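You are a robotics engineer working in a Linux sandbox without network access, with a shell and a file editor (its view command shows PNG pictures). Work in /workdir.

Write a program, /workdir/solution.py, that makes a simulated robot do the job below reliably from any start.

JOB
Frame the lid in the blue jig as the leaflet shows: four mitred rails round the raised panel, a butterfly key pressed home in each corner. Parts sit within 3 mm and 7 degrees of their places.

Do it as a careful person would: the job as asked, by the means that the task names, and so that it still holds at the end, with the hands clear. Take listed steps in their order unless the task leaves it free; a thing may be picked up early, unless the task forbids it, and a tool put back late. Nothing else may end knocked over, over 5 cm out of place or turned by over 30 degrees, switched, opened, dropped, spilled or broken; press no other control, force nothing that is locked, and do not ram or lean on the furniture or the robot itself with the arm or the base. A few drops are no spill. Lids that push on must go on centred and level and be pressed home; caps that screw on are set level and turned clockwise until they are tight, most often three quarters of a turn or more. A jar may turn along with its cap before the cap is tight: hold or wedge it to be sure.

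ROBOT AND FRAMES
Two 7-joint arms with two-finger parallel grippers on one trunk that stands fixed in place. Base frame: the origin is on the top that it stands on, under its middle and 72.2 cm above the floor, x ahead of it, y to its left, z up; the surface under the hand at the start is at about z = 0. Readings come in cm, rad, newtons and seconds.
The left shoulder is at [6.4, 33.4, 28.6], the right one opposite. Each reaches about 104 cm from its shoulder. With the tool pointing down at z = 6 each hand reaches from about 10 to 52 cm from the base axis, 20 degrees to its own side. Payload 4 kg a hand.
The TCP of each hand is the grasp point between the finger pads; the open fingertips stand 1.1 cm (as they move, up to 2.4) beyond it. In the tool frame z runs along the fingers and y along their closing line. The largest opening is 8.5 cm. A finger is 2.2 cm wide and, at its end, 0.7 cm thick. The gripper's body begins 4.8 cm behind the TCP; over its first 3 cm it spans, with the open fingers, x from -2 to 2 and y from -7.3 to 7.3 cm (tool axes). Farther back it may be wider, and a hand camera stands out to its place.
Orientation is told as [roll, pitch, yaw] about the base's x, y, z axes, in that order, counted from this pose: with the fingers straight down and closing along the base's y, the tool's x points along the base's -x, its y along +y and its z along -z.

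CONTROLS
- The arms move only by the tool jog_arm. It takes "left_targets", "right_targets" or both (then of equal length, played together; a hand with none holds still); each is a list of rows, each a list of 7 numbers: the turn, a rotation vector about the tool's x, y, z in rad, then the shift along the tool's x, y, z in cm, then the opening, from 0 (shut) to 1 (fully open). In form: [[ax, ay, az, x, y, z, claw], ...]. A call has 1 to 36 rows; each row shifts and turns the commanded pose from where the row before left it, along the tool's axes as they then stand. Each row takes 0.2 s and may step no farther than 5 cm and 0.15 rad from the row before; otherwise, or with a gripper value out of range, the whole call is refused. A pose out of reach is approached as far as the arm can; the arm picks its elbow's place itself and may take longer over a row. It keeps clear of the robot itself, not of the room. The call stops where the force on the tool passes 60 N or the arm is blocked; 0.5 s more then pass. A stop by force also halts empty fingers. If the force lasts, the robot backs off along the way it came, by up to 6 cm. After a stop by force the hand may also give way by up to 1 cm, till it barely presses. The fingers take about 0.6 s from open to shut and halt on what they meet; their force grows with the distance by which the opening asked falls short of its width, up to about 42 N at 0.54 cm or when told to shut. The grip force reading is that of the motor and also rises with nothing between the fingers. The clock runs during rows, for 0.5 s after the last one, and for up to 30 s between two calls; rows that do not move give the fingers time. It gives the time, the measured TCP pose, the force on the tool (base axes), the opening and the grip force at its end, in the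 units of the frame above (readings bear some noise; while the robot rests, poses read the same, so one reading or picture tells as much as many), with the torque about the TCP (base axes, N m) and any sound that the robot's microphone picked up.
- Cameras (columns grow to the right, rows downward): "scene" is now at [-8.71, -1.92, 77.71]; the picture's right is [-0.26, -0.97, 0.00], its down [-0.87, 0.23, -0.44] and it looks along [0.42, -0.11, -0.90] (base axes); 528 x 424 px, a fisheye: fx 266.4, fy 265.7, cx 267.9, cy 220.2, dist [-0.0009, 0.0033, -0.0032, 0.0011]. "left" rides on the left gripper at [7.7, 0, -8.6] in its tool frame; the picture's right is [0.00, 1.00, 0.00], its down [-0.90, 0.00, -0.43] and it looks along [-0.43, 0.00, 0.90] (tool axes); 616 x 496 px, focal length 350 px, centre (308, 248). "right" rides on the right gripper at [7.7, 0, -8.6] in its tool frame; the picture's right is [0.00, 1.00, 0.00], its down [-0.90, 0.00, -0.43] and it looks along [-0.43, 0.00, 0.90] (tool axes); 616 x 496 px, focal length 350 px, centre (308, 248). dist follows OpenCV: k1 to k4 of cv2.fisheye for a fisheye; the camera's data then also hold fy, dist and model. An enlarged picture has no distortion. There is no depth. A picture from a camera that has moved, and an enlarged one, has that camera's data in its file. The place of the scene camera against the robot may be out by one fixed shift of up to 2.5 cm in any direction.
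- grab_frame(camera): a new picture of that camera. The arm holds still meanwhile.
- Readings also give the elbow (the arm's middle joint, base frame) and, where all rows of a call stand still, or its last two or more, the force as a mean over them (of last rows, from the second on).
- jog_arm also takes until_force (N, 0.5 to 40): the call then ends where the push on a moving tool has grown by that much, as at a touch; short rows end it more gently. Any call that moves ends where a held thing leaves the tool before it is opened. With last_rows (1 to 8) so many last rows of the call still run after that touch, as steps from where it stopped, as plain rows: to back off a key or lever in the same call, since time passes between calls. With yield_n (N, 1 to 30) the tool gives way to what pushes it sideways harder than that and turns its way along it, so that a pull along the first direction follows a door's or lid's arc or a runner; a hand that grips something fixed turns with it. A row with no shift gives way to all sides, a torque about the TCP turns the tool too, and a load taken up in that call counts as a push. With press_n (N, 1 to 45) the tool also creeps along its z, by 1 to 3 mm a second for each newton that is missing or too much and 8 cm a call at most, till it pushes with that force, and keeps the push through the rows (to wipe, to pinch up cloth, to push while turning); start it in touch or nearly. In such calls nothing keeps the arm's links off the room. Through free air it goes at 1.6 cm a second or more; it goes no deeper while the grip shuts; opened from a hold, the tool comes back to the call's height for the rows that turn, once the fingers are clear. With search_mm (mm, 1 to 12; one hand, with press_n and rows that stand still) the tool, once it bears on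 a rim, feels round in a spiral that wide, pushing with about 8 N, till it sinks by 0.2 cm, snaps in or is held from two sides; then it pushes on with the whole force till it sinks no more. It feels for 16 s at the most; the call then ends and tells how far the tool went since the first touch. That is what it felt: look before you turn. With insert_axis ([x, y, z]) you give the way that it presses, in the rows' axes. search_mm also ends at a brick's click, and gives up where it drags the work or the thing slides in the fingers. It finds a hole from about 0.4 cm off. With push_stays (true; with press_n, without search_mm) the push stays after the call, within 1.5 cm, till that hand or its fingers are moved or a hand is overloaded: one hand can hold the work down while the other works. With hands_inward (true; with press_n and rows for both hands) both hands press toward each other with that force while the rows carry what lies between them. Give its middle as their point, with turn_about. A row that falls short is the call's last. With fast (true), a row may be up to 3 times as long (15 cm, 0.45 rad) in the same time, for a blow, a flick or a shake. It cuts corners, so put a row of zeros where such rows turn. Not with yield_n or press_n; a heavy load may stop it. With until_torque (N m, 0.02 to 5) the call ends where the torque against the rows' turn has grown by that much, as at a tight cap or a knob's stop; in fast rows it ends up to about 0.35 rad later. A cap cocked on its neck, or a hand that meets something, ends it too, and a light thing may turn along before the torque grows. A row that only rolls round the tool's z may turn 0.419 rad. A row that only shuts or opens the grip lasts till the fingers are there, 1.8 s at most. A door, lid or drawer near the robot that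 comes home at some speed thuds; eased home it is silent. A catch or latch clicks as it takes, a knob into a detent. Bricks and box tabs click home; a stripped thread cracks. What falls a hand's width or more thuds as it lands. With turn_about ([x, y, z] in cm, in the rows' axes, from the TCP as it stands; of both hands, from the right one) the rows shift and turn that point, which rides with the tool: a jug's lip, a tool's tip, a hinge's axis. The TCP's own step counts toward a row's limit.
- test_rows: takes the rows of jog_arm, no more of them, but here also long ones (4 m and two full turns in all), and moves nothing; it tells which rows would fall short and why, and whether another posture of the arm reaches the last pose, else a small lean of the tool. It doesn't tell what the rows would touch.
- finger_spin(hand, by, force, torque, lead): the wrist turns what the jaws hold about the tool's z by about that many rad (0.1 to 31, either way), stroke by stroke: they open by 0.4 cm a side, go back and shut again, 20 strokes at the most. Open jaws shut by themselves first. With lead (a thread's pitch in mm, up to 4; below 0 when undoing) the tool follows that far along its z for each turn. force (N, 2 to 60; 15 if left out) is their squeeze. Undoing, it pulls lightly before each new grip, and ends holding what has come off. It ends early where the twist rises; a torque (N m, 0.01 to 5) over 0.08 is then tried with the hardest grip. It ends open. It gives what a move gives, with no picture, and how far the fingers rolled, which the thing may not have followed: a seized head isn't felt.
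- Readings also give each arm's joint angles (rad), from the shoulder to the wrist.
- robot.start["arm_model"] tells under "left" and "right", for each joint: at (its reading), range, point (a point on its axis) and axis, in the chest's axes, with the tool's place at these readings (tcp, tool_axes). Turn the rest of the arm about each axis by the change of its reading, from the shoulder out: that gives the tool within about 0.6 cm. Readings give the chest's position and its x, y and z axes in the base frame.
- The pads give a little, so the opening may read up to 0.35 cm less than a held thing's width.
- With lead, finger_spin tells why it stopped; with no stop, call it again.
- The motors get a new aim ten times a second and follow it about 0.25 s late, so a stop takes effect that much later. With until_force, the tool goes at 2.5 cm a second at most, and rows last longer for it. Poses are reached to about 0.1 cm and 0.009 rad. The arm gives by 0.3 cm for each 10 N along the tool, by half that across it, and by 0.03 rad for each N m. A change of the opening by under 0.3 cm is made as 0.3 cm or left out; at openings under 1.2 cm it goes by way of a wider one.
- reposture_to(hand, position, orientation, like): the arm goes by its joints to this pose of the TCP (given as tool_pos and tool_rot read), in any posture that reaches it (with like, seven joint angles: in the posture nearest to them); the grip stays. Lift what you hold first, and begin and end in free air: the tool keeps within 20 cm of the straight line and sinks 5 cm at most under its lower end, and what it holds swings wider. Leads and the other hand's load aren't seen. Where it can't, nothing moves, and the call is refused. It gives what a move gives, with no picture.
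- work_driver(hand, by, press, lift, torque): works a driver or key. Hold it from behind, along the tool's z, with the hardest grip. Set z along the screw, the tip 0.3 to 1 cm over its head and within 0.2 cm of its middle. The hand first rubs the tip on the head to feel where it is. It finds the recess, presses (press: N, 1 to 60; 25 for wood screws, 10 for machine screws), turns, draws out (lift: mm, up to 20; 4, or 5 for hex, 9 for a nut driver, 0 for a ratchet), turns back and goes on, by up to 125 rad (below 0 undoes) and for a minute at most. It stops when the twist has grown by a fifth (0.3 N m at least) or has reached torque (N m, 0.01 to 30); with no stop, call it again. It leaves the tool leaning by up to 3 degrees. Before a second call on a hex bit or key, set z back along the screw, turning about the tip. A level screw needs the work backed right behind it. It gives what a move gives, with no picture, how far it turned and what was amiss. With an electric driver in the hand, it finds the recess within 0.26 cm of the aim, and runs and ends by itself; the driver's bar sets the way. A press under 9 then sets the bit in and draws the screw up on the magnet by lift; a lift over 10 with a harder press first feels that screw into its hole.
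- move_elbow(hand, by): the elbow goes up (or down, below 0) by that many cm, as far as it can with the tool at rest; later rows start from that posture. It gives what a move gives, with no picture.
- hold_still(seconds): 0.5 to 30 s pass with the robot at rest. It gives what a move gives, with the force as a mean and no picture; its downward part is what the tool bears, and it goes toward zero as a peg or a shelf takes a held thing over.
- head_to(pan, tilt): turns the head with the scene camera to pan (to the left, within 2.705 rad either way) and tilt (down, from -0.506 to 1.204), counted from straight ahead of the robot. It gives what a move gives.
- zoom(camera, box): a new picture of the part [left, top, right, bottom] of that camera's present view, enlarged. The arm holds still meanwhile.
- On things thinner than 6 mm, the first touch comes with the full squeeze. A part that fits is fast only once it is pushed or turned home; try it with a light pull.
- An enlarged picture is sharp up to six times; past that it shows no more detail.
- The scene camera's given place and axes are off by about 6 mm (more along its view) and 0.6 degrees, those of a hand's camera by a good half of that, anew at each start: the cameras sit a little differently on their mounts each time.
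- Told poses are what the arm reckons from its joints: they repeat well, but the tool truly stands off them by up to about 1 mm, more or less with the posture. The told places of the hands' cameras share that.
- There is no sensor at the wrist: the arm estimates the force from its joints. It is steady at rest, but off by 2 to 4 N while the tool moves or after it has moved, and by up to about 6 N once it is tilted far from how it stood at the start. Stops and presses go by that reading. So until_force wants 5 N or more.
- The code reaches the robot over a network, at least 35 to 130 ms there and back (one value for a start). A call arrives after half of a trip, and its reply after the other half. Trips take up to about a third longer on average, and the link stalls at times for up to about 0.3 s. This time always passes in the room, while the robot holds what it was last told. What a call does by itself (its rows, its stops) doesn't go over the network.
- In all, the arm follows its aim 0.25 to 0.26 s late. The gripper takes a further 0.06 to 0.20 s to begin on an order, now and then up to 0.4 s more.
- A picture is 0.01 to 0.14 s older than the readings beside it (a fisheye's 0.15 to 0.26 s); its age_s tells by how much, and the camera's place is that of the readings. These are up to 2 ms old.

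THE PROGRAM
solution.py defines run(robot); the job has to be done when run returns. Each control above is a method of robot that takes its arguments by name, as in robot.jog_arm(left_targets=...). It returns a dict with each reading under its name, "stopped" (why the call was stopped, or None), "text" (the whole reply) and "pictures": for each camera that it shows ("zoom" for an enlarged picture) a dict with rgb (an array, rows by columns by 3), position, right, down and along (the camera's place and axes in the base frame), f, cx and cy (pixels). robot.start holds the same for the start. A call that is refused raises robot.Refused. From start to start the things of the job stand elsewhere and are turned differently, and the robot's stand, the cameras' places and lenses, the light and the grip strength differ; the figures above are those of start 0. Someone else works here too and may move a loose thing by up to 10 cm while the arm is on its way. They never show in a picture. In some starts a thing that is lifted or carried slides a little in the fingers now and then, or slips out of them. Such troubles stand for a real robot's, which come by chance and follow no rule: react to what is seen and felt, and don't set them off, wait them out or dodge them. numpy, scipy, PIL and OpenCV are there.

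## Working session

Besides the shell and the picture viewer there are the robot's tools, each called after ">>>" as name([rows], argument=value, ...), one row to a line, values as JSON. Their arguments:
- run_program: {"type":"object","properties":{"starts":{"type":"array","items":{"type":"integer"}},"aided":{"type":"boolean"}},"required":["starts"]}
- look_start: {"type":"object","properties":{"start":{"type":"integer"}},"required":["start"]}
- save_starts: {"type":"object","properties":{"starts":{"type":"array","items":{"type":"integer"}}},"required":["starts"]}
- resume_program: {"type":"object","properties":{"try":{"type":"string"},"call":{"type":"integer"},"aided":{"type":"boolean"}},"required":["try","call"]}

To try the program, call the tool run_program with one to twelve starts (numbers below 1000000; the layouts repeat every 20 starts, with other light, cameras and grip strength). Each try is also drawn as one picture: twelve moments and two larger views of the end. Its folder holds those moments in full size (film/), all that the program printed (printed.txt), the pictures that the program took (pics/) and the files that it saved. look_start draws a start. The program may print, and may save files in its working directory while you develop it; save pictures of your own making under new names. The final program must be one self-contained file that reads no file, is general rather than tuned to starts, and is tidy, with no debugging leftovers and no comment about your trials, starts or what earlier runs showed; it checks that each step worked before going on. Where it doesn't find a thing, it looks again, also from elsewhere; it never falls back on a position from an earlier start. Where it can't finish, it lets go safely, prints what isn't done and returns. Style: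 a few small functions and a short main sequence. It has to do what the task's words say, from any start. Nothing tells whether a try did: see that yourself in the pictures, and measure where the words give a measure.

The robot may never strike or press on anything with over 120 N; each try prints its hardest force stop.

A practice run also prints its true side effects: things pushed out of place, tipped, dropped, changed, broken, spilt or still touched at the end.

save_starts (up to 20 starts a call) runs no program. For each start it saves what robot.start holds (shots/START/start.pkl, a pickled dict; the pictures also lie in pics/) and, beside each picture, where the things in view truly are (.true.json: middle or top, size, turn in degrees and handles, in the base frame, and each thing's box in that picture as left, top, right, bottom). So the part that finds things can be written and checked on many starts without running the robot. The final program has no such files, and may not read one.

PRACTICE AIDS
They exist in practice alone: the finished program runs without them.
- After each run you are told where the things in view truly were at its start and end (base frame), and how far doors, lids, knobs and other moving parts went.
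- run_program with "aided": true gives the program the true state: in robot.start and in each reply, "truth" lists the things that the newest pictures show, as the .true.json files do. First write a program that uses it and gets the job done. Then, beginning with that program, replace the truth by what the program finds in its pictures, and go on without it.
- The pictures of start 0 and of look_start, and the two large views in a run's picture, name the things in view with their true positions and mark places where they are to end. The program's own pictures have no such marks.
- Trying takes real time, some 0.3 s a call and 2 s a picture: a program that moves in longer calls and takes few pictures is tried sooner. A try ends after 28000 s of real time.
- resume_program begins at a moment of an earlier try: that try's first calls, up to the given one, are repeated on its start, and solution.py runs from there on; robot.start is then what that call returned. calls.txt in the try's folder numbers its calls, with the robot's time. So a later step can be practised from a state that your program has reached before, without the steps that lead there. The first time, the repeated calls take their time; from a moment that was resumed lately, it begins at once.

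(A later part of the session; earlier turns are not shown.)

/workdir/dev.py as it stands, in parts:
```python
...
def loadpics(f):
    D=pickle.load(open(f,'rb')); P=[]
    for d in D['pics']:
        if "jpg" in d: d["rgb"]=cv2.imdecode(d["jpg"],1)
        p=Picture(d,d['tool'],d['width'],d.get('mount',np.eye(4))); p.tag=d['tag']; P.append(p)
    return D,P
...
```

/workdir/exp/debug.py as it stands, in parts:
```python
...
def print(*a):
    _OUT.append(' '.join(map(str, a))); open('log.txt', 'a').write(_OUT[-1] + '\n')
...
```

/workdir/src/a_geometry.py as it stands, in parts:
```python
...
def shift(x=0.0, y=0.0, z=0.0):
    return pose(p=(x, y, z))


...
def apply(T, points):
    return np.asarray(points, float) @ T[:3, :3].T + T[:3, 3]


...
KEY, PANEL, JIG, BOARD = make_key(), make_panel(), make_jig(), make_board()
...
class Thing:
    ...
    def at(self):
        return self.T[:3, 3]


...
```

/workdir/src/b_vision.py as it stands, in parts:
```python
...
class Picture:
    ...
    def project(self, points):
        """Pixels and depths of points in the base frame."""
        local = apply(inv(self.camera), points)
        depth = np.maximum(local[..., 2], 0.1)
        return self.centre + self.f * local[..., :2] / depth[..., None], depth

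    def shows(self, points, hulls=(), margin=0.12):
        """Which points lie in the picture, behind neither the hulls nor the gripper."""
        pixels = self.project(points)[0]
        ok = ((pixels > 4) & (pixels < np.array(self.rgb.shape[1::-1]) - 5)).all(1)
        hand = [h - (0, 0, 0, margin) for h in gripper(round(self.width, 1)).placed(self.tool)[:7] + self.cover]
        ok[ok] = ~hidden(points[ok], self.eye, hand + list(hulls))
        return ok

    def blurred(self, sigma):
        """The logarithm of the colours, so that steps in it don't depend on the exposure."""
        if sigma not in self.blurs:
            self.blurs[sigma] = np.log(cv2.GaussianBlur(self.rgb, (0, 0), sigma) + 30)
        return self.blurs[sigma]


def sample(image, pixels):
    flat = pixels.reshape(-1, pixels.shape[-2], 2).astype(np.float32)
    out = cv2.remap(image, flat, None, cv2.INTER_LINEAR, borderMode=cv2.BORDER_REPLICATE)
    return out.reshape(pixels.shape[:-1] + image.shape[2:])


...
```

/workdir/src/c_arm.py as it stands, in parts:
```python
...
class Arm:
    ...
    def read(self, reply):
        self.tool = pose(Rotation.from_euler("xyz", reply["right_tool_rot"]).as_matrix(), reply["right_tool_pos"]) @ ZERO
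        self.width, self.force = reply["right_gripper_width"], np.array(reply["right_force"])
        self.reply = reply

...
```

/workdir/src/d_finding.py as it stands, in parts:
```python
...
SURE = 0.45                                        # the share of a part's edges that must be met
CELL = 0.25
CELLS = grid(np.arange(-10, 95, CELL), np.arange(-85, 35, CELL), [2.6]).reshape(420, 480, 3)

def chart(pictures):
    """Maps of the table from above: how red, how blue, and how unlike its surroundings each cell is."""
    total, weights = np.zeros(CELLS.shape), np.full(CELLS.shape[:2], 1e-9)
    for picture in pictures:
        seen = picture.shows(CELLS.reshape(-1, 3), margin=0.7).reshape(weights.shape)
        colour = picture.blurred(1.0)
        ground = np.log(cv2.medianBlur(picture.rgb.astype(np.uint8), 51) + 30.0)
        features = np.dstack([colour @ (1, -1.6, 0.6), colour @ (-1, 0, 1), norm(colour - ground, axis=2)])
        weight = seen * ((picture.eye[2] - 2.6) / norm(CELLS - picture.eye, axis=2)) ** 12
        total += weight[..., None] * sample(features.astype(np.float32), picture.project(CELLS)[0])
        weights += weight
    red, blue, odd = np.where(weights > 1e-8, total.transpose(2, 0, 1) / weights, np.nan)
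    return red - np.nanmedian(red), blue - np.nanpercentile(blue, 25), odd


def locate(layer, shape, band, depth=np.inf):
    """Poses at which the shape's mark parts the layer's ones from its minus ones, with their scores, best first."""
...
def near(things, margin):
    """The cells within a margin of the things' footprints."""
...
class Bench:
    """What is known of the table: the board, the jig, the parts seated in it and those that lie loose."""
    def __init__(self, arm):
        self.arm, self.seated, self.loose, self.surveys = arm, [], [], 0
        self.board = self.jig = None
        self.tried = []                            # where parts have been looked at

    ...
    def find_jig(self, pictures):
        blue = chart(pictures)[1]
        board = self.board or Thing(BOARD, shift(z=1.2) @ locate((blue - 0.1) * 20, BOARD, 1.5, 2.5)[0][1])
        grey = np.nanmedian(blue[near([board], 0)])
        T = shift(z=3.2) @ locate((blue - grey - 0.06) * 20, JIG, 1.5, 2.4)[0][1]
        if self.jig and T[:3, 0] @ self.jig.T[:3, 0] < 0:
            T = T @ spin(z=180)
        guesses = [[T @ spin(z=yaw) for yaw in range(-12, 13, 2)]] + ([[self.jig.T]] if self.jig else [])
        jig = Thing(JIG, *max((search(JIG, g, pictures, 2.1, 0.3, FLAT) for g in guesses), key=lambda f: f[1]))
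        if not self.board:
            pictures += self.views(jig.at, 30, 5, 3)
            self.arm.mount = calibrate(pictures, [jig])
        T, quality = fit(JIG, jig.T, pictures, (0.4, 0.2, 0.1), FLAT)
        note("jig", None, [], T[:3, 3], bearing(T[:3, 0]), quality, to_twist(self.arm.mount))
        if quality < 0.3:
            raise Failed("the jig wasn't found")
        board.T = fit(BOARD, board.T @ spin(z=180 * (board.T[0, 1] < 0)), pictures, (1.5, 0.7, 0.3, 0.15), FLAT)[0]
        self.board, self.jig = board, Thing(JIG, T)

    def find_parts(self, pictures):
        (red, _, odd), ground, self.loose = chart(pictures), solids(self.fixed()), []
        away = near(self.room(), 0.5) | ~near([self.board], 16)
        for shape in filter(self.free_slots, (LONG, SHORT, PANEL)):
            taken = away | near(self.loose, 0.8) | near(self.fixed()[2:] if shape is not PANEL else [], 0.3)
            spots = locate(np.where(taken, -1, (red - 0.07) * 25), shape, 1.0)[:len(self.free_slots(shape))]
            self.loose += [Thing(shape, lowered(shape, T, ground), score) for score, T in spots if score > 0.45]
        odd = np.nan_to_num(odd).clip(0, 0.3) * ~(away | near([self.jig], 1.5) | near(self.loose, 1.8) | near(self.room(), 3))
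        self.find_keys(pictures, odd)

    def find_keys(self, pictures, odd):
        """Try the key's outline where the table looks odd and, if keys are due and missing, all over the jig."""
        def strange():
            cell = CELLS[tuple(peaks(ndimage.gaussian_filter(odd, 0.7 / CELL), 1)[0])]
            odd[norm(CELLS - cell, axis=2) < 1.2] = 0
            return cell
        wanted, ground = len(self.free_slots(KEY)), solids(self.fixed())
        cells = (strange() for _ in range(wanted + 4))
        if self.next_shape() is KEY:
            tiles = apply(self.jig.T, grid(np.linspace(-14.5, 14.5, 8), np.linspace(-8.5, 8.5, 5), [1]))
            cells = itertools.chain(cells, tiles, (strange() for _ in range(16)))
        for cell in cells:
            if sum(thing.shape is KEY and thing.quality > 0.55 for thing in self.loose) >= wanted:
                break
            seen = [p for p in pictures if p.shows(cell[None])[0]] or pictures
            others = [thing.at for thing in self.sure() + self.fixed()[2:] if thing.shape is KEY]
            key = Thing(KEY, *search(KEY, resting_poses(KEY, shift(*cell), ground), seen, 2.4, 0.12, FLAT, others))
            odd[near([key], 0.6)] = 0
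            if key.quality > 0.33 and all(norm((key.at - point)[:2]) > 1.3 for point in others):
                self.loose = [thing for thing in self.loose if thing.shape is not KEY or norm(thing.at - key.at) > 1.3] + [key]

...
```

```bash
cd /workdir; cat src/f_work.py; cat exp/debug.py; cat dev.py; cat view/tab.txt | head -80
```

```text
# ---------------------------------------------------------------- picking and placing

ROUNDS = 40
ABOUT_TIPS = shift(y=1.8) @ spin(z=6) @ shift(y=-1.8)
CORNER_FIRST = shift(8.85, 2.85, -1.4) @ spin(-3.5, 2.5) @ shift(-8.85, -2.85, 1.4)
WAY_IN = {LONG: [shift(0, -1.5, 1.4) @ ABOUT_TIPS, shift(0, -1.5, 0.25) @ ABOUT_TIPS, shift(0, -0.25, 0.2), shift(0, 0.15, 0.15)],
          SHORT: [shift(0, 0.35, 2.2), shift(0, 0.35, 1.25), shift(0, -0.13, 1.25), shift(0, -0.13, 0.25), shift(0, 0.1, 0.15)],
          PANEL: [shift(-0.25, -0.25, 2.3) @ CORNER_FIRST, shift(-0.25, -0.25, 1.5) @ CORNER_FIRST,
                  shift(0.1, 0.1, 1.5) @ CORNER_FIRST, shift(0.04, 0.04, 1.5)],
          KEY: [shift(z=1.35), shift(z=0.15)]}


def close_up(arm, thing):
    return arm.picture(thing.at, 2.5 if thing.shape is KEY else 1)


def pick(arm, bench, part, grip):
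    """Take a part, after a last look at whether it still lies there, and note how it sits in the jaws."""
    shape = part.shape
    arm.set_opening(grip.opening)
    if not bench.travel(shift(z=3.5) @ part.T @ grip.tool):
        raise Failed(f"the {shape.name} is out of reach")
    picture = close_up(arm, part)
    T, quality = fit(shape, part.T, [picture], (0.4, 0.2, 0.1), FLAT)
    note("pick", picture, [Thing(shape, T)], quality, apart(T, part.T))
    bench.loose.remove(part)
    if quality < 0.35:
        raise Failed(f"the {shape.name} has moved")
    arm.move(T @ grip.tool @ shift(z=-2.5))
    if not arm.move(T @ grip.tool, 0.5, until_force=10):
        raise Failed(f"the fingers met something beside the {shape.name}")
    arm.set_opening(0)
    note("grip", None, [], arm.width, grip.width, arm.reply["right_grasp_force"], np.array(arm.reply["right_joint angles"]))
    if abs(arm.width - grip.width) > 0.4:
        raise Failed(f"the {shape.name} wasn't gripped")
    held = inv(grip.tool)
    held[[0, 2], 3] = (inv(arm.tool) @ T)[[0, 2], 3]
    if shape is KEY:
        picture = close_up(arm, part)
        T, quality = fit(KEY, arm.tool @ held, [picture], (0.3, 0.15, 0.08), NUDGED)
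        note("held", picture, [Thing(shape, T)], quality, to_twist(inv(arm.tool) @ T @ inv(held)))
        held = inv(arm.tool) @ T
    arm.load = Thing(shape, held)


def measure_load(arm, picture):
    """Find how the load sits in the jaws now: it may have slid down, and a long one may have tipped."""
    shape, picture.cover, expected = arm.load.shape, [], arm.tool @ arm.load.T
    tips, axes = arm.tool @ shift(z=1.8), facing(bearing(arm.tool[:3, 1]) + 90)
    slack, tilts = (SLIDING, [0]) if shape is KEY else (HELD, [0, -6, 6, -14, 14, -24, 24])
    guesses = [shift(z=-drop) @ tips @ spin(y=tilt) @ inv(tips) @ expected for drop, tilt in grid([0, 0.4, 0.8], tilts)]
    T, quality = best_fit(shape, [fit(shape, G, [picture], (0.4, 0.2, 0.1), slack, axes=axes) for G in guesses], [picture])
    note("load", picture, [Thing(shape, T)], quality, to_twist(inv(arm.tool) @ T @ inv(arm.load.T)))
    if quality < 0.3:
        raise Failed(f"the {shape.name} can't be made out in the jaws")
    arm.load.T, picture.cover = inv(arm.tool) @ T, shape.placed(T)


def measure_place(bench, shape, slot, picture):
    """The pose of a slot as a picture shows it, or None if it isn't where it was."""
    if shape is KEY:
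        place, quality = fit(POCKET, bench.place(shape, slot), [picture], (0.25, 0.12, 0.06), NUDGED)
        note("place", picture, [Thing(POCKET, place)], quality, to_twist(inv(bench.place(shape, slot)) @ place))
    else:
        T, quality = fit(JIG, bench.jig.T, [picture], (0.5, 0.25, 0.12), FLAT, solids(bench.fixed()[2:]))
        place = T @ SLOTS[shape][slot]
        note("place", picture, [Thing(JIG, T)], quality, to_twist(inv(bench.place(shape, slot)) @ place))
    return place if quality > 0.4 else None


def check_load(arm):
    if arm.width < 0.8 or "left the tool" in (arm.reply["stopped"] or ""):
        raise Failed(f"the {arm.load.shape.name} slipped out")


def carry(arm, bench, T):
    """Bring the load to a pose, and look at it there."""
    arrived = bench.travel(T @ inv(arm.load.T))
    check_load(arm)
    if not arrived:
        raise Failed(f"the {arm.load.shape.name} didn't arrive")
    picture = close_up(arm, Thing(arm.load.shape, shift(z=-1.5) @ T))
    measure_load(arm, picture)
    return picture


def seat(arm, bench, goal, slot):
    """Line the load up over its slot, lead it in and let go. Returns the slot's pose."""
    shape, way = arm.load.shape, WAY_IN[arm.load.shape]
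    arm.load.T = arm.load.T @ inv(goal) @ bench.place(shape, slot)
    for _ in range(2):
        place = measure_place(bench, shape, slot, carry(arm, bench, bench.place(shape, slot) @ shift(z=2.2) @ way[0]))
        if place is not None:
            break
        bench.survey()
    else:
        raise Failed(f"the place of the {shape.name} wasn't seen")
    tool = lambda step: place @ step @ inv(arm.load.T)
    above = lambda: apply(arm.tool, arm.load.at)[2] - place[2, 3]
    arm.move(tool(way[0]), 0.5, until_force=10)
    check_load(arm)
    measure_load(arm, close_up(arm, arm.held(arm.tool)[0]))
    for step in way:
        done = arm.move(tool(step), 0.25, until_force=8)
        note("step", None, [], done, to_twist(inv(place) @ arm.tool @ arm.load.T), arm.force)
        check_load(arm)
    if not done and shape in (PANEL, KEY):
        arm.follow([arm.aim] * 3, press_n=12, search_mm=3)
        note("search", None, [], to_twist(inv(place) @ arm.tool @ arm.load.T), arm.force)
    arm.move(shift(z=-0.45 - above()) @ arm.aim, 0.15, until_force=6)
    fingers = gap(Thing(gripper(round(arm.width, 1)), arm.tool), bench.fixed())
    note("floor", None, [], to_twist(inv(place) @ arm.tool @ arm.load.T), arm.force, fingers)
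    if above() > 0.35 and not (shape is PANEL and fingers < 0.2):
        raise Failed(f"the {shape.name} didn't go in")
    let_go(arm)
    return place


def press(arm, bench, shape, place):
    """Press a part home with the shut fingers. Returns whether its top stands where it should."""
    arm.set_opening(0)
    top = shift(*place[:3, 3]) @ shift(z=shape.half[2])
    tools = [top @ facing(azimuth, pitch) @ shift(z=-tip_depth(0)) for azimuth, pitch in grid(range(0, 360, 30), (0, 10, 20))]
    T = min(tools, key=lambda T: strain(T) + 20 * (1 + T[2, 2]) + apart(T, arm.aim)[1] / 90)
    T = shift(z=top[2, 3] - gap(Thing(gripper(0), T), [])) @ T
    if bench.travel(shift(z=2) @ T) and not arm.move(shift(z=-0.7) @ T, 0.25, until_force=6):
        arm.follow([arm.aim] * 6, press_n=35 if shape is KEY else 15)
    proud, arm.aim = arm.tool[2, 3] - T[2, 3], arm.tool
    note("press", None, [], proud, arm.force)
    arm.move(shift(z=3) @ T)
    return abs(proud) < 0.25


def looks_seated(arm, bench, shape, slot):
    arm.set_opening(FULL)
    arm.move(shift(z=5) @ arm.aim)
    return bench.sits(shape, slot, [arm.picture()])


def let_go(arm):
    arm.set_opening(arm.width + 1.0)
    arm.load = None
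    arm.move(arm.aim @ shift(z=-3), 1)


def park(arm, bench, goal):
    """Set the load down on the board."""
    carry(arm, bench, shift(z=2.5) @ goal)
    arm.move(shift(z=-0.5) @ goal @ inv(arm.load.T), 0.25, until_force=6)
    note("park", None, [], to_twist(inv(goal) @ arm.tool @ arm.load.T), arm.force)
    bench.loose += arm.held(arm.tool)
    let_go(arm)


def make_safe(arm, bench):
    """After a trouble: set down what is still held, and get the fingers clear."""
    if arm.load and arm.width > 0.8:
        part = arm.held(arm.tool)[0]
        goal = shift(*parking_spots(bench, part)[0] - part.at) @ part.T
        bench.travel(shift(z=2) @ lowered(part.shape, goal, solids(bench.fixed())) @ inv(arm.load.T))
        arm.move(shift(z=-4) @ arm.aim, 0.25, until_force=6)
    let_go(arm)


def fit_one(arm, bench, shape):
    """Bring one part of a kind into the jig, or at least one step nearer to it."""
    parts = [thing for thing in bench.loose if thing.shape is shape]
    part, slot = bench.examine(max(parts, key=lambda thing: thing.quality - 0.15 * bench.tries(thing)))
    if slot is None:
        grip, goal, slot = plan(bench, part)
        note("plan", None, [], grip[2:], slot)
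        pick(arm, bench, part, grip)
        if slot is None:
            return park(arm, bench, goal)
        place = seat(arm, bench, goal, slot)
    else:
        place = bench.place(shape, slot)
    if not (press(arm, bench, shape, place) if shape in (PANEL, KEY) else looks_seated(arm, bench, shape, slot)):
        bench.loose.append(Thing(shape, place))
        raise Failed(f"the {shape.name} doesn't sit right")
    bench.seated.append((shape, slot))


def run(robot):
    fold_left_arm(robot)
    arm = Arm(robot)
    bench = Bench(arm)
    work(robot, arm, bench)


def work(robot, arm, bench):
    stale = True
    for _ in range(ROUNDS):
        try:
            arm.set_opening(FULL)
            shape = bench.next_shape()
            if shape is None:
                bench.inspect()
                if bench.next_shape() is None:
                    return
            elif stale or not any(thing.shape is shape for thing in bench.loose):
                bench.survey()
                stale = False
            else:
                fit_one(arm, bench, shape)
        except (Failed, robot.Refused) as trouble:
            print("TROUBLE:", trouble)
            stale = stale or "is where one was seen" not in str(trouble)
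            make_safe(arm, bench)
    print("NOT DONE", [shape.name for shape in SLOTS for _ in bench.free_slots(shape)])


import pickle, time
import builtins
_OUT = []
def print(*a):
    _OUT.append(' '.join(map(str, a))); open('log.txt', 'a').write(_OUT[-1] + '\n')
_LOG, _T0 = [], time.time()
np.set_printoptions(precision=3, suppress=True, linewidth=220)
def _fmt(v):
    if isinstance(v, Thing):
        tr = [t for t in _TRUTH if v.shape.name.split()[0] in t['name']]
        t = min(tr, key=lambda t: norm(v.at - t['centre'])) if tr else None
        return f"TRUE d={(v.at - t['centre']).round(2)} tilt {t['tilt']}" if t else ''
    if isinstance(v, (float, np.floating)): return f'{v:.2f}'
    if isinstance(v, tuple): return '(' + ' '.join(map(_fmt, v)) + ')'
    if isinstance(v, np.ndarray) and v.shape == (6,): return f'r{np.degrees(v[:3]).round(2)} t{v[3:].round(3)}'
    if isinstance(v, np.ndarray): return str(v.round(2))
    return str(v).replace('\n', ' | ')
def note(tag, picture, things, *values):
    print(f'{_CALLS[0]:3d} {tag:6}', *map(_fmt, values))
    if picture is not None:
        im = np.clip(picture.rgb[..., ::-1], 0, 255).astype(np.uint8)
        im = cv2.resize(im, None, fx=1.5, fy=1.5, interpolation=cv2.INTER_CUBIC)
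        for i, t in enumerate(things):
            for u, v in (outline_in(picture, t.shape, t.T)[1] + .5) * 1.5 - .5:
                cv2.circle(im, (int(round(u * 8)), int(round(v * 8))), 6, (0, 255, 0), -1, cv2.LINE_AA, 3)
        cv2.putText(im, f'{_CALLS[0]} {tag}', (8, 30), 0, 1, (0, 255, 255), 2)
        cv2.imwrite(f'n{_CALLS[0]:03d}_{len(_LOG):03d}{tag}.jpg', im, [1, 88])
        _LOG.append(dict(tag=tag, call=_CALLS[0], things=[(t.shape.name, t.T) for t in things], id=picture.id))
_CALLS, _TRUTH, _PICS, _SPENT = [0], [], [], collections.Counter()
class _Spy:
    def __init__(self, robot): self._r = robot; self.start = robot.start; self.Refused = robot.Refused; _TRUTH[:] = robot.start.get('truth', [])
    def __getattr__(self, name):
        def call(**k):
            t0 = time.time(); r = getattr(self._r, name)(**k); _CALLS[0] += 1; _SPENT[name] += time.time() - t0
            if r.get('truth') and r.get('pictures'): _TRUTH[:] = r['truth']
            extra = [k for k in r if 'leant' in k or 'sound' in k or 'heard' in k]
            if extra: print(f'{_CALLS[0]:3d} !!', {k: r[k] for k in extra})
            if r.get('stopped') and 'as much as was asked' not in r['stopped'] and 'sank' not in r['stopped']: print(f'{_CALLS[0]:3d} stopped:', r['stopped'][:150])
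            for line in r.get('text', '').split('\n'):
                if ('out of reach' in line and name != 'move_elbow') or 'sound' in line.lower() or 'thud' in line or 'click' in line: print(f'{_CALLS[0]:3d} !!', line.replace('right hand out of reach, approached as far as the arm can', 'reach').replace(' (1 is at the shoulder)', '')[:130], r['right_joint angles'])
            return r
        return call
_picture = Arm.picture
def _spy_picture(self, *a, **k):
    p = _picture(self, *a, **k); C = p.told; p.id = len(_PICS)
    _PICS.append(dict(jpg=cv2.imencode('.png', p.rgb.astype(np.uint8))[1], f=p.f, cx=p.centre[0] + .5, cy=p.centre[1] + .5, right=C[:3, 0], down=C[:3, 1], along=C[:3, 2], position=C[:3, 3], tool=p.tool, width=p.width, mount=self.mount, tag=str(_CALLS[0]), truth=list(_TRUTH), load=self.load and (self.load.shape.name, self.load.T.copy())))
    return p
Arm.picture = _spy_picture
_run = run
def run(robot):
    try: _run(_Spy(robot))
    finally:
        pickle.dump(dict(pics=_PICS, log=_LOG), open('data.pkl', 'wb')); print('calls', _CALLS[0], 'pics', len(_PICS), 'real s', round(time.time() - _T0), 'cpu', round(time.process_time()), {k: round(v) for k, v in _SPENT.items()})
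        builtins.print('\n'.join([l[:110] for l in _OUT if any(k in l for k in ('TROUBLE', 'NOT DONE', 'real s'))][-14:]), 'reach:', sum('!!' in l for l in _OUT), 'surveys:', sum(' jig ' in l for l in _OUT))
import glob,pickle,sys,time
for f in sorted(glob.glob('/workdir/src/[a-y]_*.py')): exec(compile(open(f).read(),f,'exec'))
np.set_printoptions(precision=3,suppress=True,linewidth=200)
def loadpics(f):
    D=pickle.load(open(f,'rb')); P=[]
    for d in D['pics']:
        if "jpg" in d: d["rgb"]=cv2.imdecode(d["jpg"],1)
        p=Picture(d,d['tool'],d['width'],d.get('mount',np.eye(4))); p.tag=d['tag']; P.append(p)
    return D,P
def draw(p,items,k=1,crop=None,hulls=()):
    im=np.clip(p.rgb[...,::-1]*min(2,130/p.rgb.mean()),0,255).astype(np.uint8)
    x0=y0=0
    if crop is not None:
        c=p.project(np.array([crop[0]]))[0][0]; r=crop[1]; x0,y0=int(c[0]-r),int(c[1]-r)
        im=cv2.warpAffine(im,np.array([[1,0,-x0],[0,1,-y0]],float),(2*r,2*r))
    im=cv2.resize(im,None,fx=k,fy=k,interpolation=cv2.INTER_CUBIC)
    for i,(s,T) in enumerate(items):
        for u,v in (outline_in(p,s,T,hulls)[1]-[x0,y0]+.5)*k-.5:
            if 0<=u<im.shape[1]-1 and 0<=v<im.shape[0]-1: im[int(round(v)),int(round(u))]=[(0,255,0),(255,0,255),(0,255,255),(255,255,0),(0,0,255)][i%5]
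    return im
def sheet(ims,cols,name='a'):
    H=max(i.shape[0] for i in ims); W=max(i.shape[1] for i in ims)
    ims=[np.pad(i,((0,H-i.shape[0]),(0,W-i.shape[1]),(0,0))) for i in ims]
    while len(ims)%cols: ims.append(ims[0]*0)
    cv2.imwrite(f'/workdir/view/{name}.png',np.vstack([np.hstack(ims[r:r+cols]) for r in range(0,len(ims),cols)]))
def show(T): return f'{T[:3,3]} yaw {bearing(T[:3,0]):.2f} up {T[:3,2]}'
def note(*a): pass
== 0 [53.41, -9.67, 26.09] [36.16, -53.96, 36.57] [-0.258, 1.119] [0.01, -0.01, 28.57] 349.5 (496, 616, 3)
   blue framing jig [37.4, -26.5, 2.7] [30.0, 18.0, 2.9] -148.0 0 
   long mitred rail [27.2, -12.5, 2.1] [25.0, 3.6, 1.8] -131.0 0 
   short mitred rai [8.3, -7.4, 2.1] [13.0, 3.6, 1.8] 45.0 0 
   long mitred rail [17.7, -8.2, 2.1] [25.0, 3.6, 1.8] 45.0 0 
   short mitred rai [27.2, 10.3, 1.8] [13.0, 3.6, 1.8] -26.0 21 
   raised pine pane [50.9, -44.6, 2.6] [17.7, 5.7, 2.8] 45.0 0 
   maple butterfly  [54.2, -49.0, 2.4] [2.4, 1.4, 2.4] -2.0 0 
   maple butterfly  [44.4, -55.9, 1.2] [2.4, 1.4, 2.4] -117.0 0 
   maple butterfly  [65.5, -58.5, 0.7] [2.4, 1.4, 2.4] 11.0 90 
   maple butterfly  [69.0, -52.5, 2.4] [2.4, 1.4, 2.4] 177.0 0 
   framed lid leafl [58.7, -6.4, 13.3] [42.0, 19.3, 26.5] -45.0 0 
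   lid parts board  [39.2, -25.8, 0.6] [80.0, 32.0, 1.2] -45.0 0 
== 1 [54.31, -2.39, 28.57] [46.53, -48.0, 26.09] [0.016, 1.168] [0.0, 0.0, 28.59] 349.5 (496, 616, 3)
   blue framing jig [33.6, -31.5, 2.7] [30.0, 18.0, 2.9] -45.0 0 
   long mitred rail [19.2, -16.8, 2.1] [25.0, 3.6, 1.8] 45.0 0 
   short mitred rai [4.8, -10.9, 2.1] [13.0, 3.6, 1.8] 45.0 0 
   long mitred rail [14.1, -11.7, 2.1] [25.0, 3.6, 1.8] 45.0 0 
   short mitred rai [20.9, 3.5, 2.1] [13.0, 3.6, 1.8] -143.0 0 
   raised pine pane [47.4, -48.1, 2.6] [17.7, 5.7, 2.8] 45.0 0 
   maple butterfly  [44.6, -65.5, 0.7] [2.4, 1.4, 2.4] -32.0 90 
   maple butterfly  [45.1, -61.0, 2.4] [2.4, 1.4, 2.4] 121.0 0 
   maple butterfly  [59.4, -44.7, 2.4] [2.4, 1.4, 2.4] 86.0 0 
   maple butterfly  [59.3, -51.7, 2.4] [2.4, 1.4, 2.4] -157.0 0 
   framed lid leafl [55.1, -9.9, 13.3] [42.0, 19.3, 26.5] -45.0 0 
   lid parts board  [35.7, -29.4, 0.6] [80.0, 32.0, 1.2] -45.0 0 
== 2 [37.59, -0.79, 25.94] [42.81, -61.84, 25.93] [-0.267, 1.201] [-0.02, -0.01, 28.57] 349.5 (496, 616, 3)
   blue framing jig [40.7, -24.4, 2.7] [30.0, 18.0, 2.9] -45.0 0 
   long mitred rail [26.3, -9.8, 2.1] [25.0, 3.6, 1.8] 45.0 0 
   short mitred rai [11.9, -3.8, 2.1] [13.0, 3.6, 1.8] 45.0 0 
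   long mitred rail [21.2, -4.7, 2.1] [25.0, 3.6, 1.8] 45.0 0 
   short mitred rai [29.6, 13.4, 2.1] [13.0, 3.6, 1.8] -38.0 0 
   raised pine pane [54.4, -41.0, 2.6] [17.7, 5.7, 2.8] 45.0 0 
   maple butterfly  [63.9, -56.7, 2.4] [2.4, 1.4, 2.4] -111.0 0 
   maple butterfly  [51.4, -56.9, 1.2] [2.4, 1.4, 2.4] -75.0 0 
   maple butterfly  [70.8, -45.3, 2.4] [2.4, 1.4, 2.4] 54.0 0 
   maple butterfly  [66.5, -39.8, 2.4] [2.4, 1.4, 2.4] -175.0 0 
   framed lid leafl [62.7, -3.4, 13.3] [42.0, 19.3, 26.5] -45.0 0 
   lid parts board  [42.8, -22.3, 0.6] [80.0, 32.0, 1.2] -45.0 0 
== 3 [54.29, -1.14, 33.01] [42.97, -61.84, 27.8] [-0.552, 1.189] [-0.0, -0.01, 28.6] 349.5 (496, 616, 3)
   blue framing jig [39.1, -24.8, 2.6] [30.0, 18.0, 2.9] 44.0 0 
   long mitred rail [29.8, -13.3, 2.1] [25.0, 3.6, 1.8] 45.0 0 
   short mitred rai [15.4, -7.4, 2.1] [13.0, 3.6, 1.8] 45.0 0 
   long mitred rail [24.7, -8.2, 2.1] [25.0, 3.6, 1.8] 45.0 0 
   short mitred rai [23.0, 9.3, 1.8] [13.0, 3.6, 1.8] 9.0 17 
   raised pine pane [58.0, -44.6, 2.6] [17.7, 5.7, 2.8] 45.0 0 
   maple butterfly  [61.9, -63.7, 2.4] [2.4, 1.4, 2.4] 176.0 0 
   maple butterfly  [67.2, -55.9, 2.4] [2.4, 1.4, 2.4] -90.0 0 
   maple butterfly  [71.8, -45.1, 2.4] [2.4, 1.4, 2.4] -112.0 0 
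   maple butterfly  [64.3, -46.1, 2.4] [2.4, 1.4, 2.4] 77.0 0 
   framed lid leafl [65.7, -6.4, 13.3] [42.0, 19.3, 26.5] -45.0 0 
   lid parts board  [46.3, -25.8, 0.6] [80.0, 32.0, 1.2] -45.0 0 
== 4 [54.3, -0.61, 34.83] [31.59, -48.51, 26.07] [-0.016, 1.18] [0.0, -0.01, 28.61] 349.5 (496, 616, 3)
   blue framing jig [40.7, -24.4, 2.7] [30.0, 18.0, 2.9] -45.0 0 
   long mitred rail [26.3, -9.8, 2.1] [25.0, 3.6, 1.8] 45.0 0 
   short mitred rai [11.9, -3.8, 2.1] [13.0, 3.6, 1.8] 45.0 0 
   long mitred rail [21.2, -4.7, 2.1] [25.0, 3.6, 1.8] 45.0 0 
   short mitred rai [26.2, 15.2, 2.1] [13.0, 3.6, 1.8] -116.0 0 
   raised pine pane [54.4, -41.0, 2.6] [17.7, 5.7, 2.8] 45.0 0 
   maple butterfly  [63.7, -62.0, 1.2] [2.4, 1.4, 2.4] -81.0 0 
   maple butterfly  [55.0, -51.5, 2.4] [2.4, 1.4, 2.4] -18.0 0 
   maple butterfly  [64.3, -40.4, 2.4] [2.4, 1.4, 2.4] 106.0 0 
   maple butterfly  [72.5, -44.4, 2.4] [2.4, 1.4, 2.4] 37.0 0 
   framed lid leafl [62.2, -2.9, 13.3] [42.0, 19.3, 26.5] -45.0 0 
   lid parts board  [42.8, -22.3, 0.6] [80.0, 32.0, 1.2] -45.0 0 
== 5 [54.29, -2.58, 30.54] [41.69, -44.95, 33.74] [-0.539, 1.012] [0.01, 0.01, 28.56] 349.5 (496, 616, 3)
   blue framing jig [43.8, -27.8, 2.7] [30.0, 18.0, 2.9] 48.0 0 
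   long mitred rail [26.3, -9.8, 2.1] [25.0, 3.6, 1.8] 45.0 0 
   short mitred rai [11.9, -3.8, 2.1] [13.0, 3.6, 1.8] 45.0 0 
   long mitred rail [21.2, -4.7, 2.1] [25.0, 3.6, 1.8] 45.0 0 
   short mitred rai [23.2, 7.5, 2.1] [13.0, 3.6, 1.8] 45.0 0 
   raised pine pane [49.0, -46.0, 2.6] [17.7, 5.7, 2.8] -144.0 0 
   maple butterfly  [54.6, -55.4, 2.4] [2.4, 1.4, 2.4] -43.0 0 
   maple butterfly  [56.3, -51.9, 2.4] [2.4, 1.4, 2.4] -63.0 0 
   maple butterfly  [67.4, -38.6, 2.4] [2.4, 1.4, 2.4] 157.0 0 
   maple butterfly  [62.8, -42.6, 2.4] [2.4, 1.4, 2.4] 86.0 0 
   framed lid leafl [61.3, -2.4, 13.3] [42.0, 19.3, 26.5] -45.0 0 
   lid parts board  [42.8, -22.3, 0.6] [80.0, 32.0, 1.2] -45.0 0 
== 6 [53.91, -6.51, 31.28] [39.53, -45.73, 30.11] [-0.401, 1.201] [0.01, 0.02, 28.58] 349.5 (496, 616, 3)
   blue framing jig [39.1, -22.8, 2.7] [30.0, 18.0, 2.9] 46.0 0 
```

```bash
cd /workdir; cat t5.py; echo ------; cat t4.py; echo -----; ls runs; ls runs/018*; ls exp; cat m.py; du -sh runs; df -h /workdir | tail -1
```

```text
exec(open('dev.py').read())
def feats(p, pts):
    c = sample(p.blurred(1.0), p.project(pts)[0][None])[0]
    return c @ (1,-1.6,0.6), c @ (-1,0,1), c.mean(1)
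for run in sys.argv[1:]:
    D,P=loadpics(f'runs/{run}/data.pkl')
    S=P[:7]; 
    tot=chart(S)
    tr={t['name']:t for d in D['pics'][:7] for t in d['truth']}
    b=tr['lid parts board']; B=shift(*b['centre'])@spin(z=b['yaw'])
    g=apply(B,grid(np.arange(22,38,1.),np.arange(-14,14,1.),[0.6])); r0,b0,l0=[np.median(x) for x in feats(S[0],g[S[0].shows(g)])]
    print(run,'board',np.round([r0,b0,l0],2))
    for e in D['log']:
        if e['tag']=='exam' and e['things']:
            name,T=e['things'][0]; p=P[e['id']]; sh={s.name:s for s in SLOTS}[name]
            r,b,l=feats(p,apply(T,sh.points*0.6))
            print(f"  {e['call']} {name[:5]:5}",T[:3,3].round(0),'red',np.percentile(r-r0,[10,50,90]).round(2),'blue',np.percentile(b-b0,[10,50,90]).round(2),'lum',np.percentile(l-l0,[10,50,90]).round(2))
------
from dev import *
class FakeArm: mount=np.eye(4)
def note(*a): pass
for s in [int(a) for a in sys.argv[1:]]:
    D,P=loadpics(f'data/s{s}.pkl'); tr=D['truth']; S=[p for p in P if p.tag=='survey']
    b=Bench(FakeArm()); b.views=lambda *a:[p for p in P if p.tag=='jig']
    t0=time.time(); b.find_jig(S); b.find_parts(S)
    print('==',s,round(time.time()-t0,1),' '.join(f"{p.shape.name[0]}:q{p.quality:.2f}/{min(norm(p.at-t['centre']) for t in tr):.1f}" for p in b.loose))
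-----
002_start1
003_start0
004_start0
005_start1
006_start0
007_start0
008_start7
009_start1
009_start12
009_start16
009_start17
009_start19
009_start20
009_start27
009_start3
009_start6
009_start9
010_start2
011_start0
011_start2
012_start2
013_start2
014_start2
015_start2
016_start2
017_start0
017_start17
017_start2
018_start0
018_start1
018_start2
019_start1
020_start1
runs/018_start0:
calls.txt
data.pkl
film
film.png
log.txt
n026_000exam.jpg
n030_001pick.jpg
n047_002exam.jpg
n050_003pick.jpg
n055_004load.jpg
n055_005place.jpg
n057_006load.jpg
n072_007exam.jpg
n075_008pick.jpg
n080_009load.jpg
n080_010place.jpg
n082_011load.jpg
n097_012exam.jpg
n100_013pick.jpg
n106_014load.jpg
n106_015place.jpg
n108_016load.jpg
n124_017exam.jpg
n127_018pick.jpg
n133_019load.jpg
n133_020place.jpg
n135_021load.jpg
n153_022exam.jpg
n156_023pick.jpg
n161_024load.jpg
n161_025place.jpg
n163_026load.jpg
n180_027exam.jpg
n183_028pick.jpg
n187_029held.jpg
n205_030exam.jpg
n208_031pick.jpg
n212_032held.jpg
n215_033load.jpg
n215_034place.jpg
n217_035load.jpg
n232_036exam.jpg
n235_037pick.jpg
n239_038held.jpg
n242_039load.jpg
n250_040exam.jpg
n253_041pick.jpg
n257_042held.jpg
n275_043exam.jpg
n278_044pick.jpg
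n282_045held.jpg
n284_046load.jpg
n284_047place.jpg
n286_048load.jpg
n301_049exam.jpg
n304_050pick.jpg
n308_051held.jpg
n311_052load.jpg
n319_053exam.jpg
n322_054pick.jpg
n326_055held.jpg
n328_056load.jpg
n328_057place.jpg
n330_058load.jpg
n346_059exam.jpg
n362_060exam.jpg
n365_061pick.jpg
n369_062held.jpg
n371_063load.jpg
n371_064place.jpg
n373_065load.jpg
n390_066end.jpg
pics
printed.txt
solution.py

runs/018_start1:
calls.txt
data.pkl
film
film.png
log.txt
n026_000exam.jpg
n029_001pick.jpg
n034_002load.jpg
n034_003place.jpg
n036_004load.jpg
n051_005exam.jpg
n054_006pick.jpg
n075_007exam.jpg
n078_008pick.jpg
n083_009load.jpg
n083_010place.jpg
n085_011load.jpg
n100_012exam.jpg
n103_013pick.jpg
n109_014load.jpg
n109_015place.jpg
n111_016load.jpg
n128_017exam.jpg
n132_018pick.jpg
n152_019exam.jpg
n170_020exam.jpg
n187_021exam.jpg
n205_022exam.jpg
n223_023exam.jpg
n240_024exam.jpg
n258_025exam.jpg
n275_026exam.jpg
n293_027exam.jpg
n311_028exam.jpg
n328_029exam.jpg
n346_030exam.jpg
n363_031exam.jpg
n381_032exam.jpg
n399_033exam.jpg
n416_034exam.jpg
pics
printed.txt
solution.py

runs/018_start2:
calls.txt
data.pkl
film
film.png
log.txt
n026_000exam.jpg
n029_001pick.jpg
n034_002load.jpg
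n034_003place.jpg
n036_004load.jpg
n051_005exam.jpg
n054_006pick.jpg
n059_007load.jpg
n059_008place.jpg
n061_009load.jpg
n077_010exam.jpg
n080_011pick.jpg
n086_012load.jpg
n086_013place.jpg
n088_014load.jpg
n104_015exam.jpg
n107_016pick.jpg
n112_017load.jpg
n112_018place.jpg
n114_019load.jpg
n130_020exam.jpg
n133_021pick.jpg
n138_022load.jpg
n138_023place.jpg
n140_024load.jpg
n157_025exam.jpg
n160_026pick.jpg
n164_027held.jpg
n167_028load.jpg
n167_029place.jpg
n169_030load.jpg
n185_031exam.jpg
n188_032pick.jpg
n192_033held.jpg
n210_034exam.jpg
n213_035pick.jpg
n217_036held.jpg
n220_037load.jpg
n220_038place.jpg
n222_039load.jpg
n238_040exam.jpg
n241_041pick.jpg
n245_042held.jpg
n247_043load.jpg
n247_044place.jpg
n249_045load.jpg
n264_046exam.jpg
n267_047pick.jpg
n271_048held.jpg
n274_049load.jpg
n274_050place.jpg
n276_051load.jpg
n294_052end.jpg
pics
printed.txt
solution.py
collect.py
debug.py
e1.py
pgrip.py
import sys,cv2,numpy as np
out,cols,sc=sys.argv[1],int(sys.argv[2]),float(sys.argv[3])
I=[cv2.imread(f) for f in sys.argv[4:]]
H=max(i.shape[0] for i in I); W=max(i.shape[1] for i in I)
I=[np.pad(i,((0,H-i.shape[0]),(0,W-i.shape[1]),(0,0))) for i in I]
while len(I)%cols: I.append(I[0]*0)
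m=np.vstack([np.hstack(I[r:r+cols]) for r in range(0,len(I),cols)])
cv2.imwrite('view/'+out+'.png',cv2.resize(m,None,fx=sc,fy=sc,interpolation=cv2.INTER_AREA))
1.1G	runs
/dev/vda        252G  2.8G   79G   4% /
```

```bash
cd /workdir; python - <<'E'
import re
p='src/d_finding.py'; s=open(p).read()
s=s.replace('''CELL = 0.25
''','''TINTS = np.array([(1, -1.6, 0.6), (-1, 0, 1)]).T   # from the logarithm of a colour to its redness and blueness
CELL = 0.25
''')
s=s.replace("np.dstack([colour @ (1, -1.6, 0.6), colour @ (-1, 0, 1), norm(colour - ground, axis=2)])","np.dstack([colour @ TINTS, norm(colour - ground, axis=2)])")
s=s.replace('''    red, blue, odd = np.where(weights > 1e-8, total.transpose(2, 0, 1) / weights, np.nan)
    return red - np.nanmedian(red), blue - np.nanpercentile(blue, 25), odd
''','''    return np.where(weights > 1e-8, total.transpose(2, 0, 1) / weights, np.nan)
''')
s=s.replace('''        blue = chart(pictures)[1]
        board = self.board or Thing(BOARD, shift(z=1.2) @ locate((blue - 0.1) * 20, BOARD, 1.5, 2.5)[0][1])
        grey = np.nanmedian(blue[near([board], 0)])
        T = shift(z=3.2) @ locate((blue - grey - 0.06) * 20, JIG, 1.5, 2.4)[0][1]
''','''        red, blue, _ = chart(pictures)
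        desk = np.nanpercentile(blue, 25)
        board = self.board or Thing(BOARD, shift(z=1.2) @ locate((blue - desk - 0.1) * 20, BOARD, 1.5, 2.5)[0][1])
        self.grey = np.nanmedian([red[near([board], 0)], blue[near([board], 0)]], axis=1)
        T = shift(z=3.2) @ locate((blue - self.grey[1] - 0.06) * 20, JIG, 1.5, 2.4)[0][1]
''')
s=s.replace("np.where(taken, -1, (red - 0.07) * 25)","np.where(taken, -1, (red - np.nanmedian(red) - 0.07) * 25)")
s=s.replace("self.board = self.jig = None","self.board = self.jig = self.grey = None")
s=s.replace('''    def find_keys(self, pictures, odd):''','''    def maple(self, key, pictures):
        """The share of a key's faces that are as yellow as maple, and not as red as the rails."""
        points = apply(key.T, 0.6 * KEY.points)
        colours = [sample(p.blurred(1.0), p.project(points)[0])[p.shows(points)] for p in pictures]
        red, blue = (np.vstack(colours) @ TINTS - self.grey).T
        return np.sum((red < 0.07) & (blue < -0.05)) / max(len(red), 1)

    def find_keys(self, pictures, odd):''')
open(p,'w').write(s)
E
cat > t6.py <<'E'
from dev import *
class FakeArm: mount=np.eye(4)
def note(*a): pass
for s in [int(a) for a in sys.argv[1:]]:
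    D,P=loadpics(f'data/s{s}.pkl'); tr=D['truth']; S=[p for p in P if p.tag=='survey']
    b=Bench(FakeArm()); b.views=lambda *a:[p for p in P if p.tag=='jig']
    t0=time.time(); b.find_jig(S); b.find_parts(S)
    print('==',s,b.grey,' '.join(f"q{p.quality:.2f}/d{min(norm(p.at-t['centre']) for t in tr):.1f}/m{b.maple(p,S):.2f}" for p in b.loose if p.shape is KEY))
E
cat > t7.py <<'E'
from dev import *
class FakeArm: mount=np.eye(4)
for run in sys.argv[1:]:
    D,P=loadpics(f'runs/{run}/data.pkl')
    b=Bench(FakeArm()); b.views=lambda *a:P[4:7]
    b.find_jig(P[:4]); print(run,b.grey)
    for e in D['log']:
        if e['tag']=='exam' and e['things'][0][0]=='key':
            k=Thing(KEY,e['things'][0][1]); i=e['id']
            tr=[t for t in D['pics'][i]['truth'] if 'key' in t['name']]
            print('  ',e['call'],k.at.round(1),'d',round(min([norm(k.at-t['centre']) for t in tr]+[99]),1),'m',round(b.maple(k,P[i-1:i+1]),2))
E
ls data; (python t6.py 1 3 6 7 9 12 16 17 19 20 27 > view/t6.txt 2>&1 &); python t7.py 017_start0 017_start17 017_start2 018_start0 018_start2 2>&1 | tail -70; sleep 20; cat view/t6.txt
```

```text
cal0.pkl
s1.pkl
s12.pkl
s16.pkl
s17.pkl
s19.pkl
s20.pkl
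s27.pkl
s3.pkl
s6.pkl
s7.pkl
s9.pkl
017_start0 [-0.028 -0.053]
017_start17 [ 0.019 -0.039]
017_start2 [0.024 0.039]
018_start0 [-0.028 -0.053]
   180 [ 69.  -52.6   2.4] d 0.1 m 1.0
   205 [ 44.4 -56.    1.2] d 0.1 m 1.0
   232 [ 65.4 -58.6   0.8] d 0.2 m 1.0
   250 [ 54.2 -57.7   1.9] d 0.1 m 1.0
   275 [ 60.2 -40.4   2.4] d 0.2 m 1.0
   301 [ 43.1 -62.7   0.7] d 0.0 m 1.0
   319 [ 45.6 -49.    2.4] d 0.0 m 1.0
   346 [ 22.6 -29.7   2.1] d 11.0 m 0.0
   362 [ 54.2 -49.1   2.4] d 0.1 m 1.0
018_start2 [0.024 0.039]
   157 [ 51.3 -56.9   1.2] d 0.1 m 1.0
   185 [ 70.7 -45.3   2.4] d 0.2 m 1.0
   210 [ 66.4 -39.8   2.4] d 0.2 m 1.0
   238 [ 63.8 -56.7   2.4] d 0.1 m 1.0
   264 [ 58.6 -40.4   2.4] d 0.2 m 1.0
```

```bash
cd /workdir; sleep 100; cat view/t6.txt
```

```text
== 1 [ 0.008 -0.01 ] q0.56/d0.2/m1.00 q0.49/d0.2/m1.00 q0.46/d0.2/m1.00 q0.49/d0.2/m1.00
== 3 [ 0.033 -0.136] q0.60/d0.1/m1.00 q0.44/d0.1/m1.00 q0.52/d0.2/m1.00 q0.63/d0.1/m1.00
== 6 [ 0.007 -0.094] q0.61/d0.2/m1.00 q0.62/d0.1/m1.00 q0.73/d0.1/m1.00 q0.72/d0.1/m1.00
== 7 [-0.006 -0.004] q0.77/d0.2/m1.00 q0.74/d0.2/m1.00 q0.70/d0.1/m1.00 q0.53/d0.2/m1.00 q0.34/d25.6/m0.97
== 9 [ 0.02  -0.036] q0.53/d0.1/m1.00 q0.64/d0.1/m1.00 q0.52/d0.1/m1.00 q0.60/d0.1/m1.00 q0.34/d22.8/m1.00
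== 12 [ 0.009 -0.051] q0.54/d0.3/m1.00 q0.72/d0.3/m1.00 q0.68/d0.3/m1.00 q0.57/d0.4/m1.00
== 16 [ 0.018 -0.065] q0.46/d0.1/m0.98 q0.56/d0.2/m1.00 q0.56/d0.1/m1.00 q0.58/d0.1/m1.00
== 17 [ 0.019 -0.039] q0.48/d0.1/m1.00 q0.54/d0.1/m1.00 q0.60/d0.1/m1.00 q0.73/d0.1/m0.88 q0.35/d2.1/m0.76
== 19 [ 0.018 -0.038] q0.72/d13.3/m0.78 q0.64/d0.2/m1.00 q0.73/d0.2/m1.00 q0.83/d0.1/m1.00
== 20 [-0.002  0.051] q0.50/d0.1/m1.00 q0.42/d0.1/m0.97 q0.47/d0.0/m0.85 q0.46/d0.1/m1.00
== 27 [0.004 0.016] q0.67/d0.1/m1.00 q0.63/d0.1/m1.00 q0.69/d0.0/m1.00 q0.39/d19.8/m1.00 q0.48/d0.1/m1.00
```

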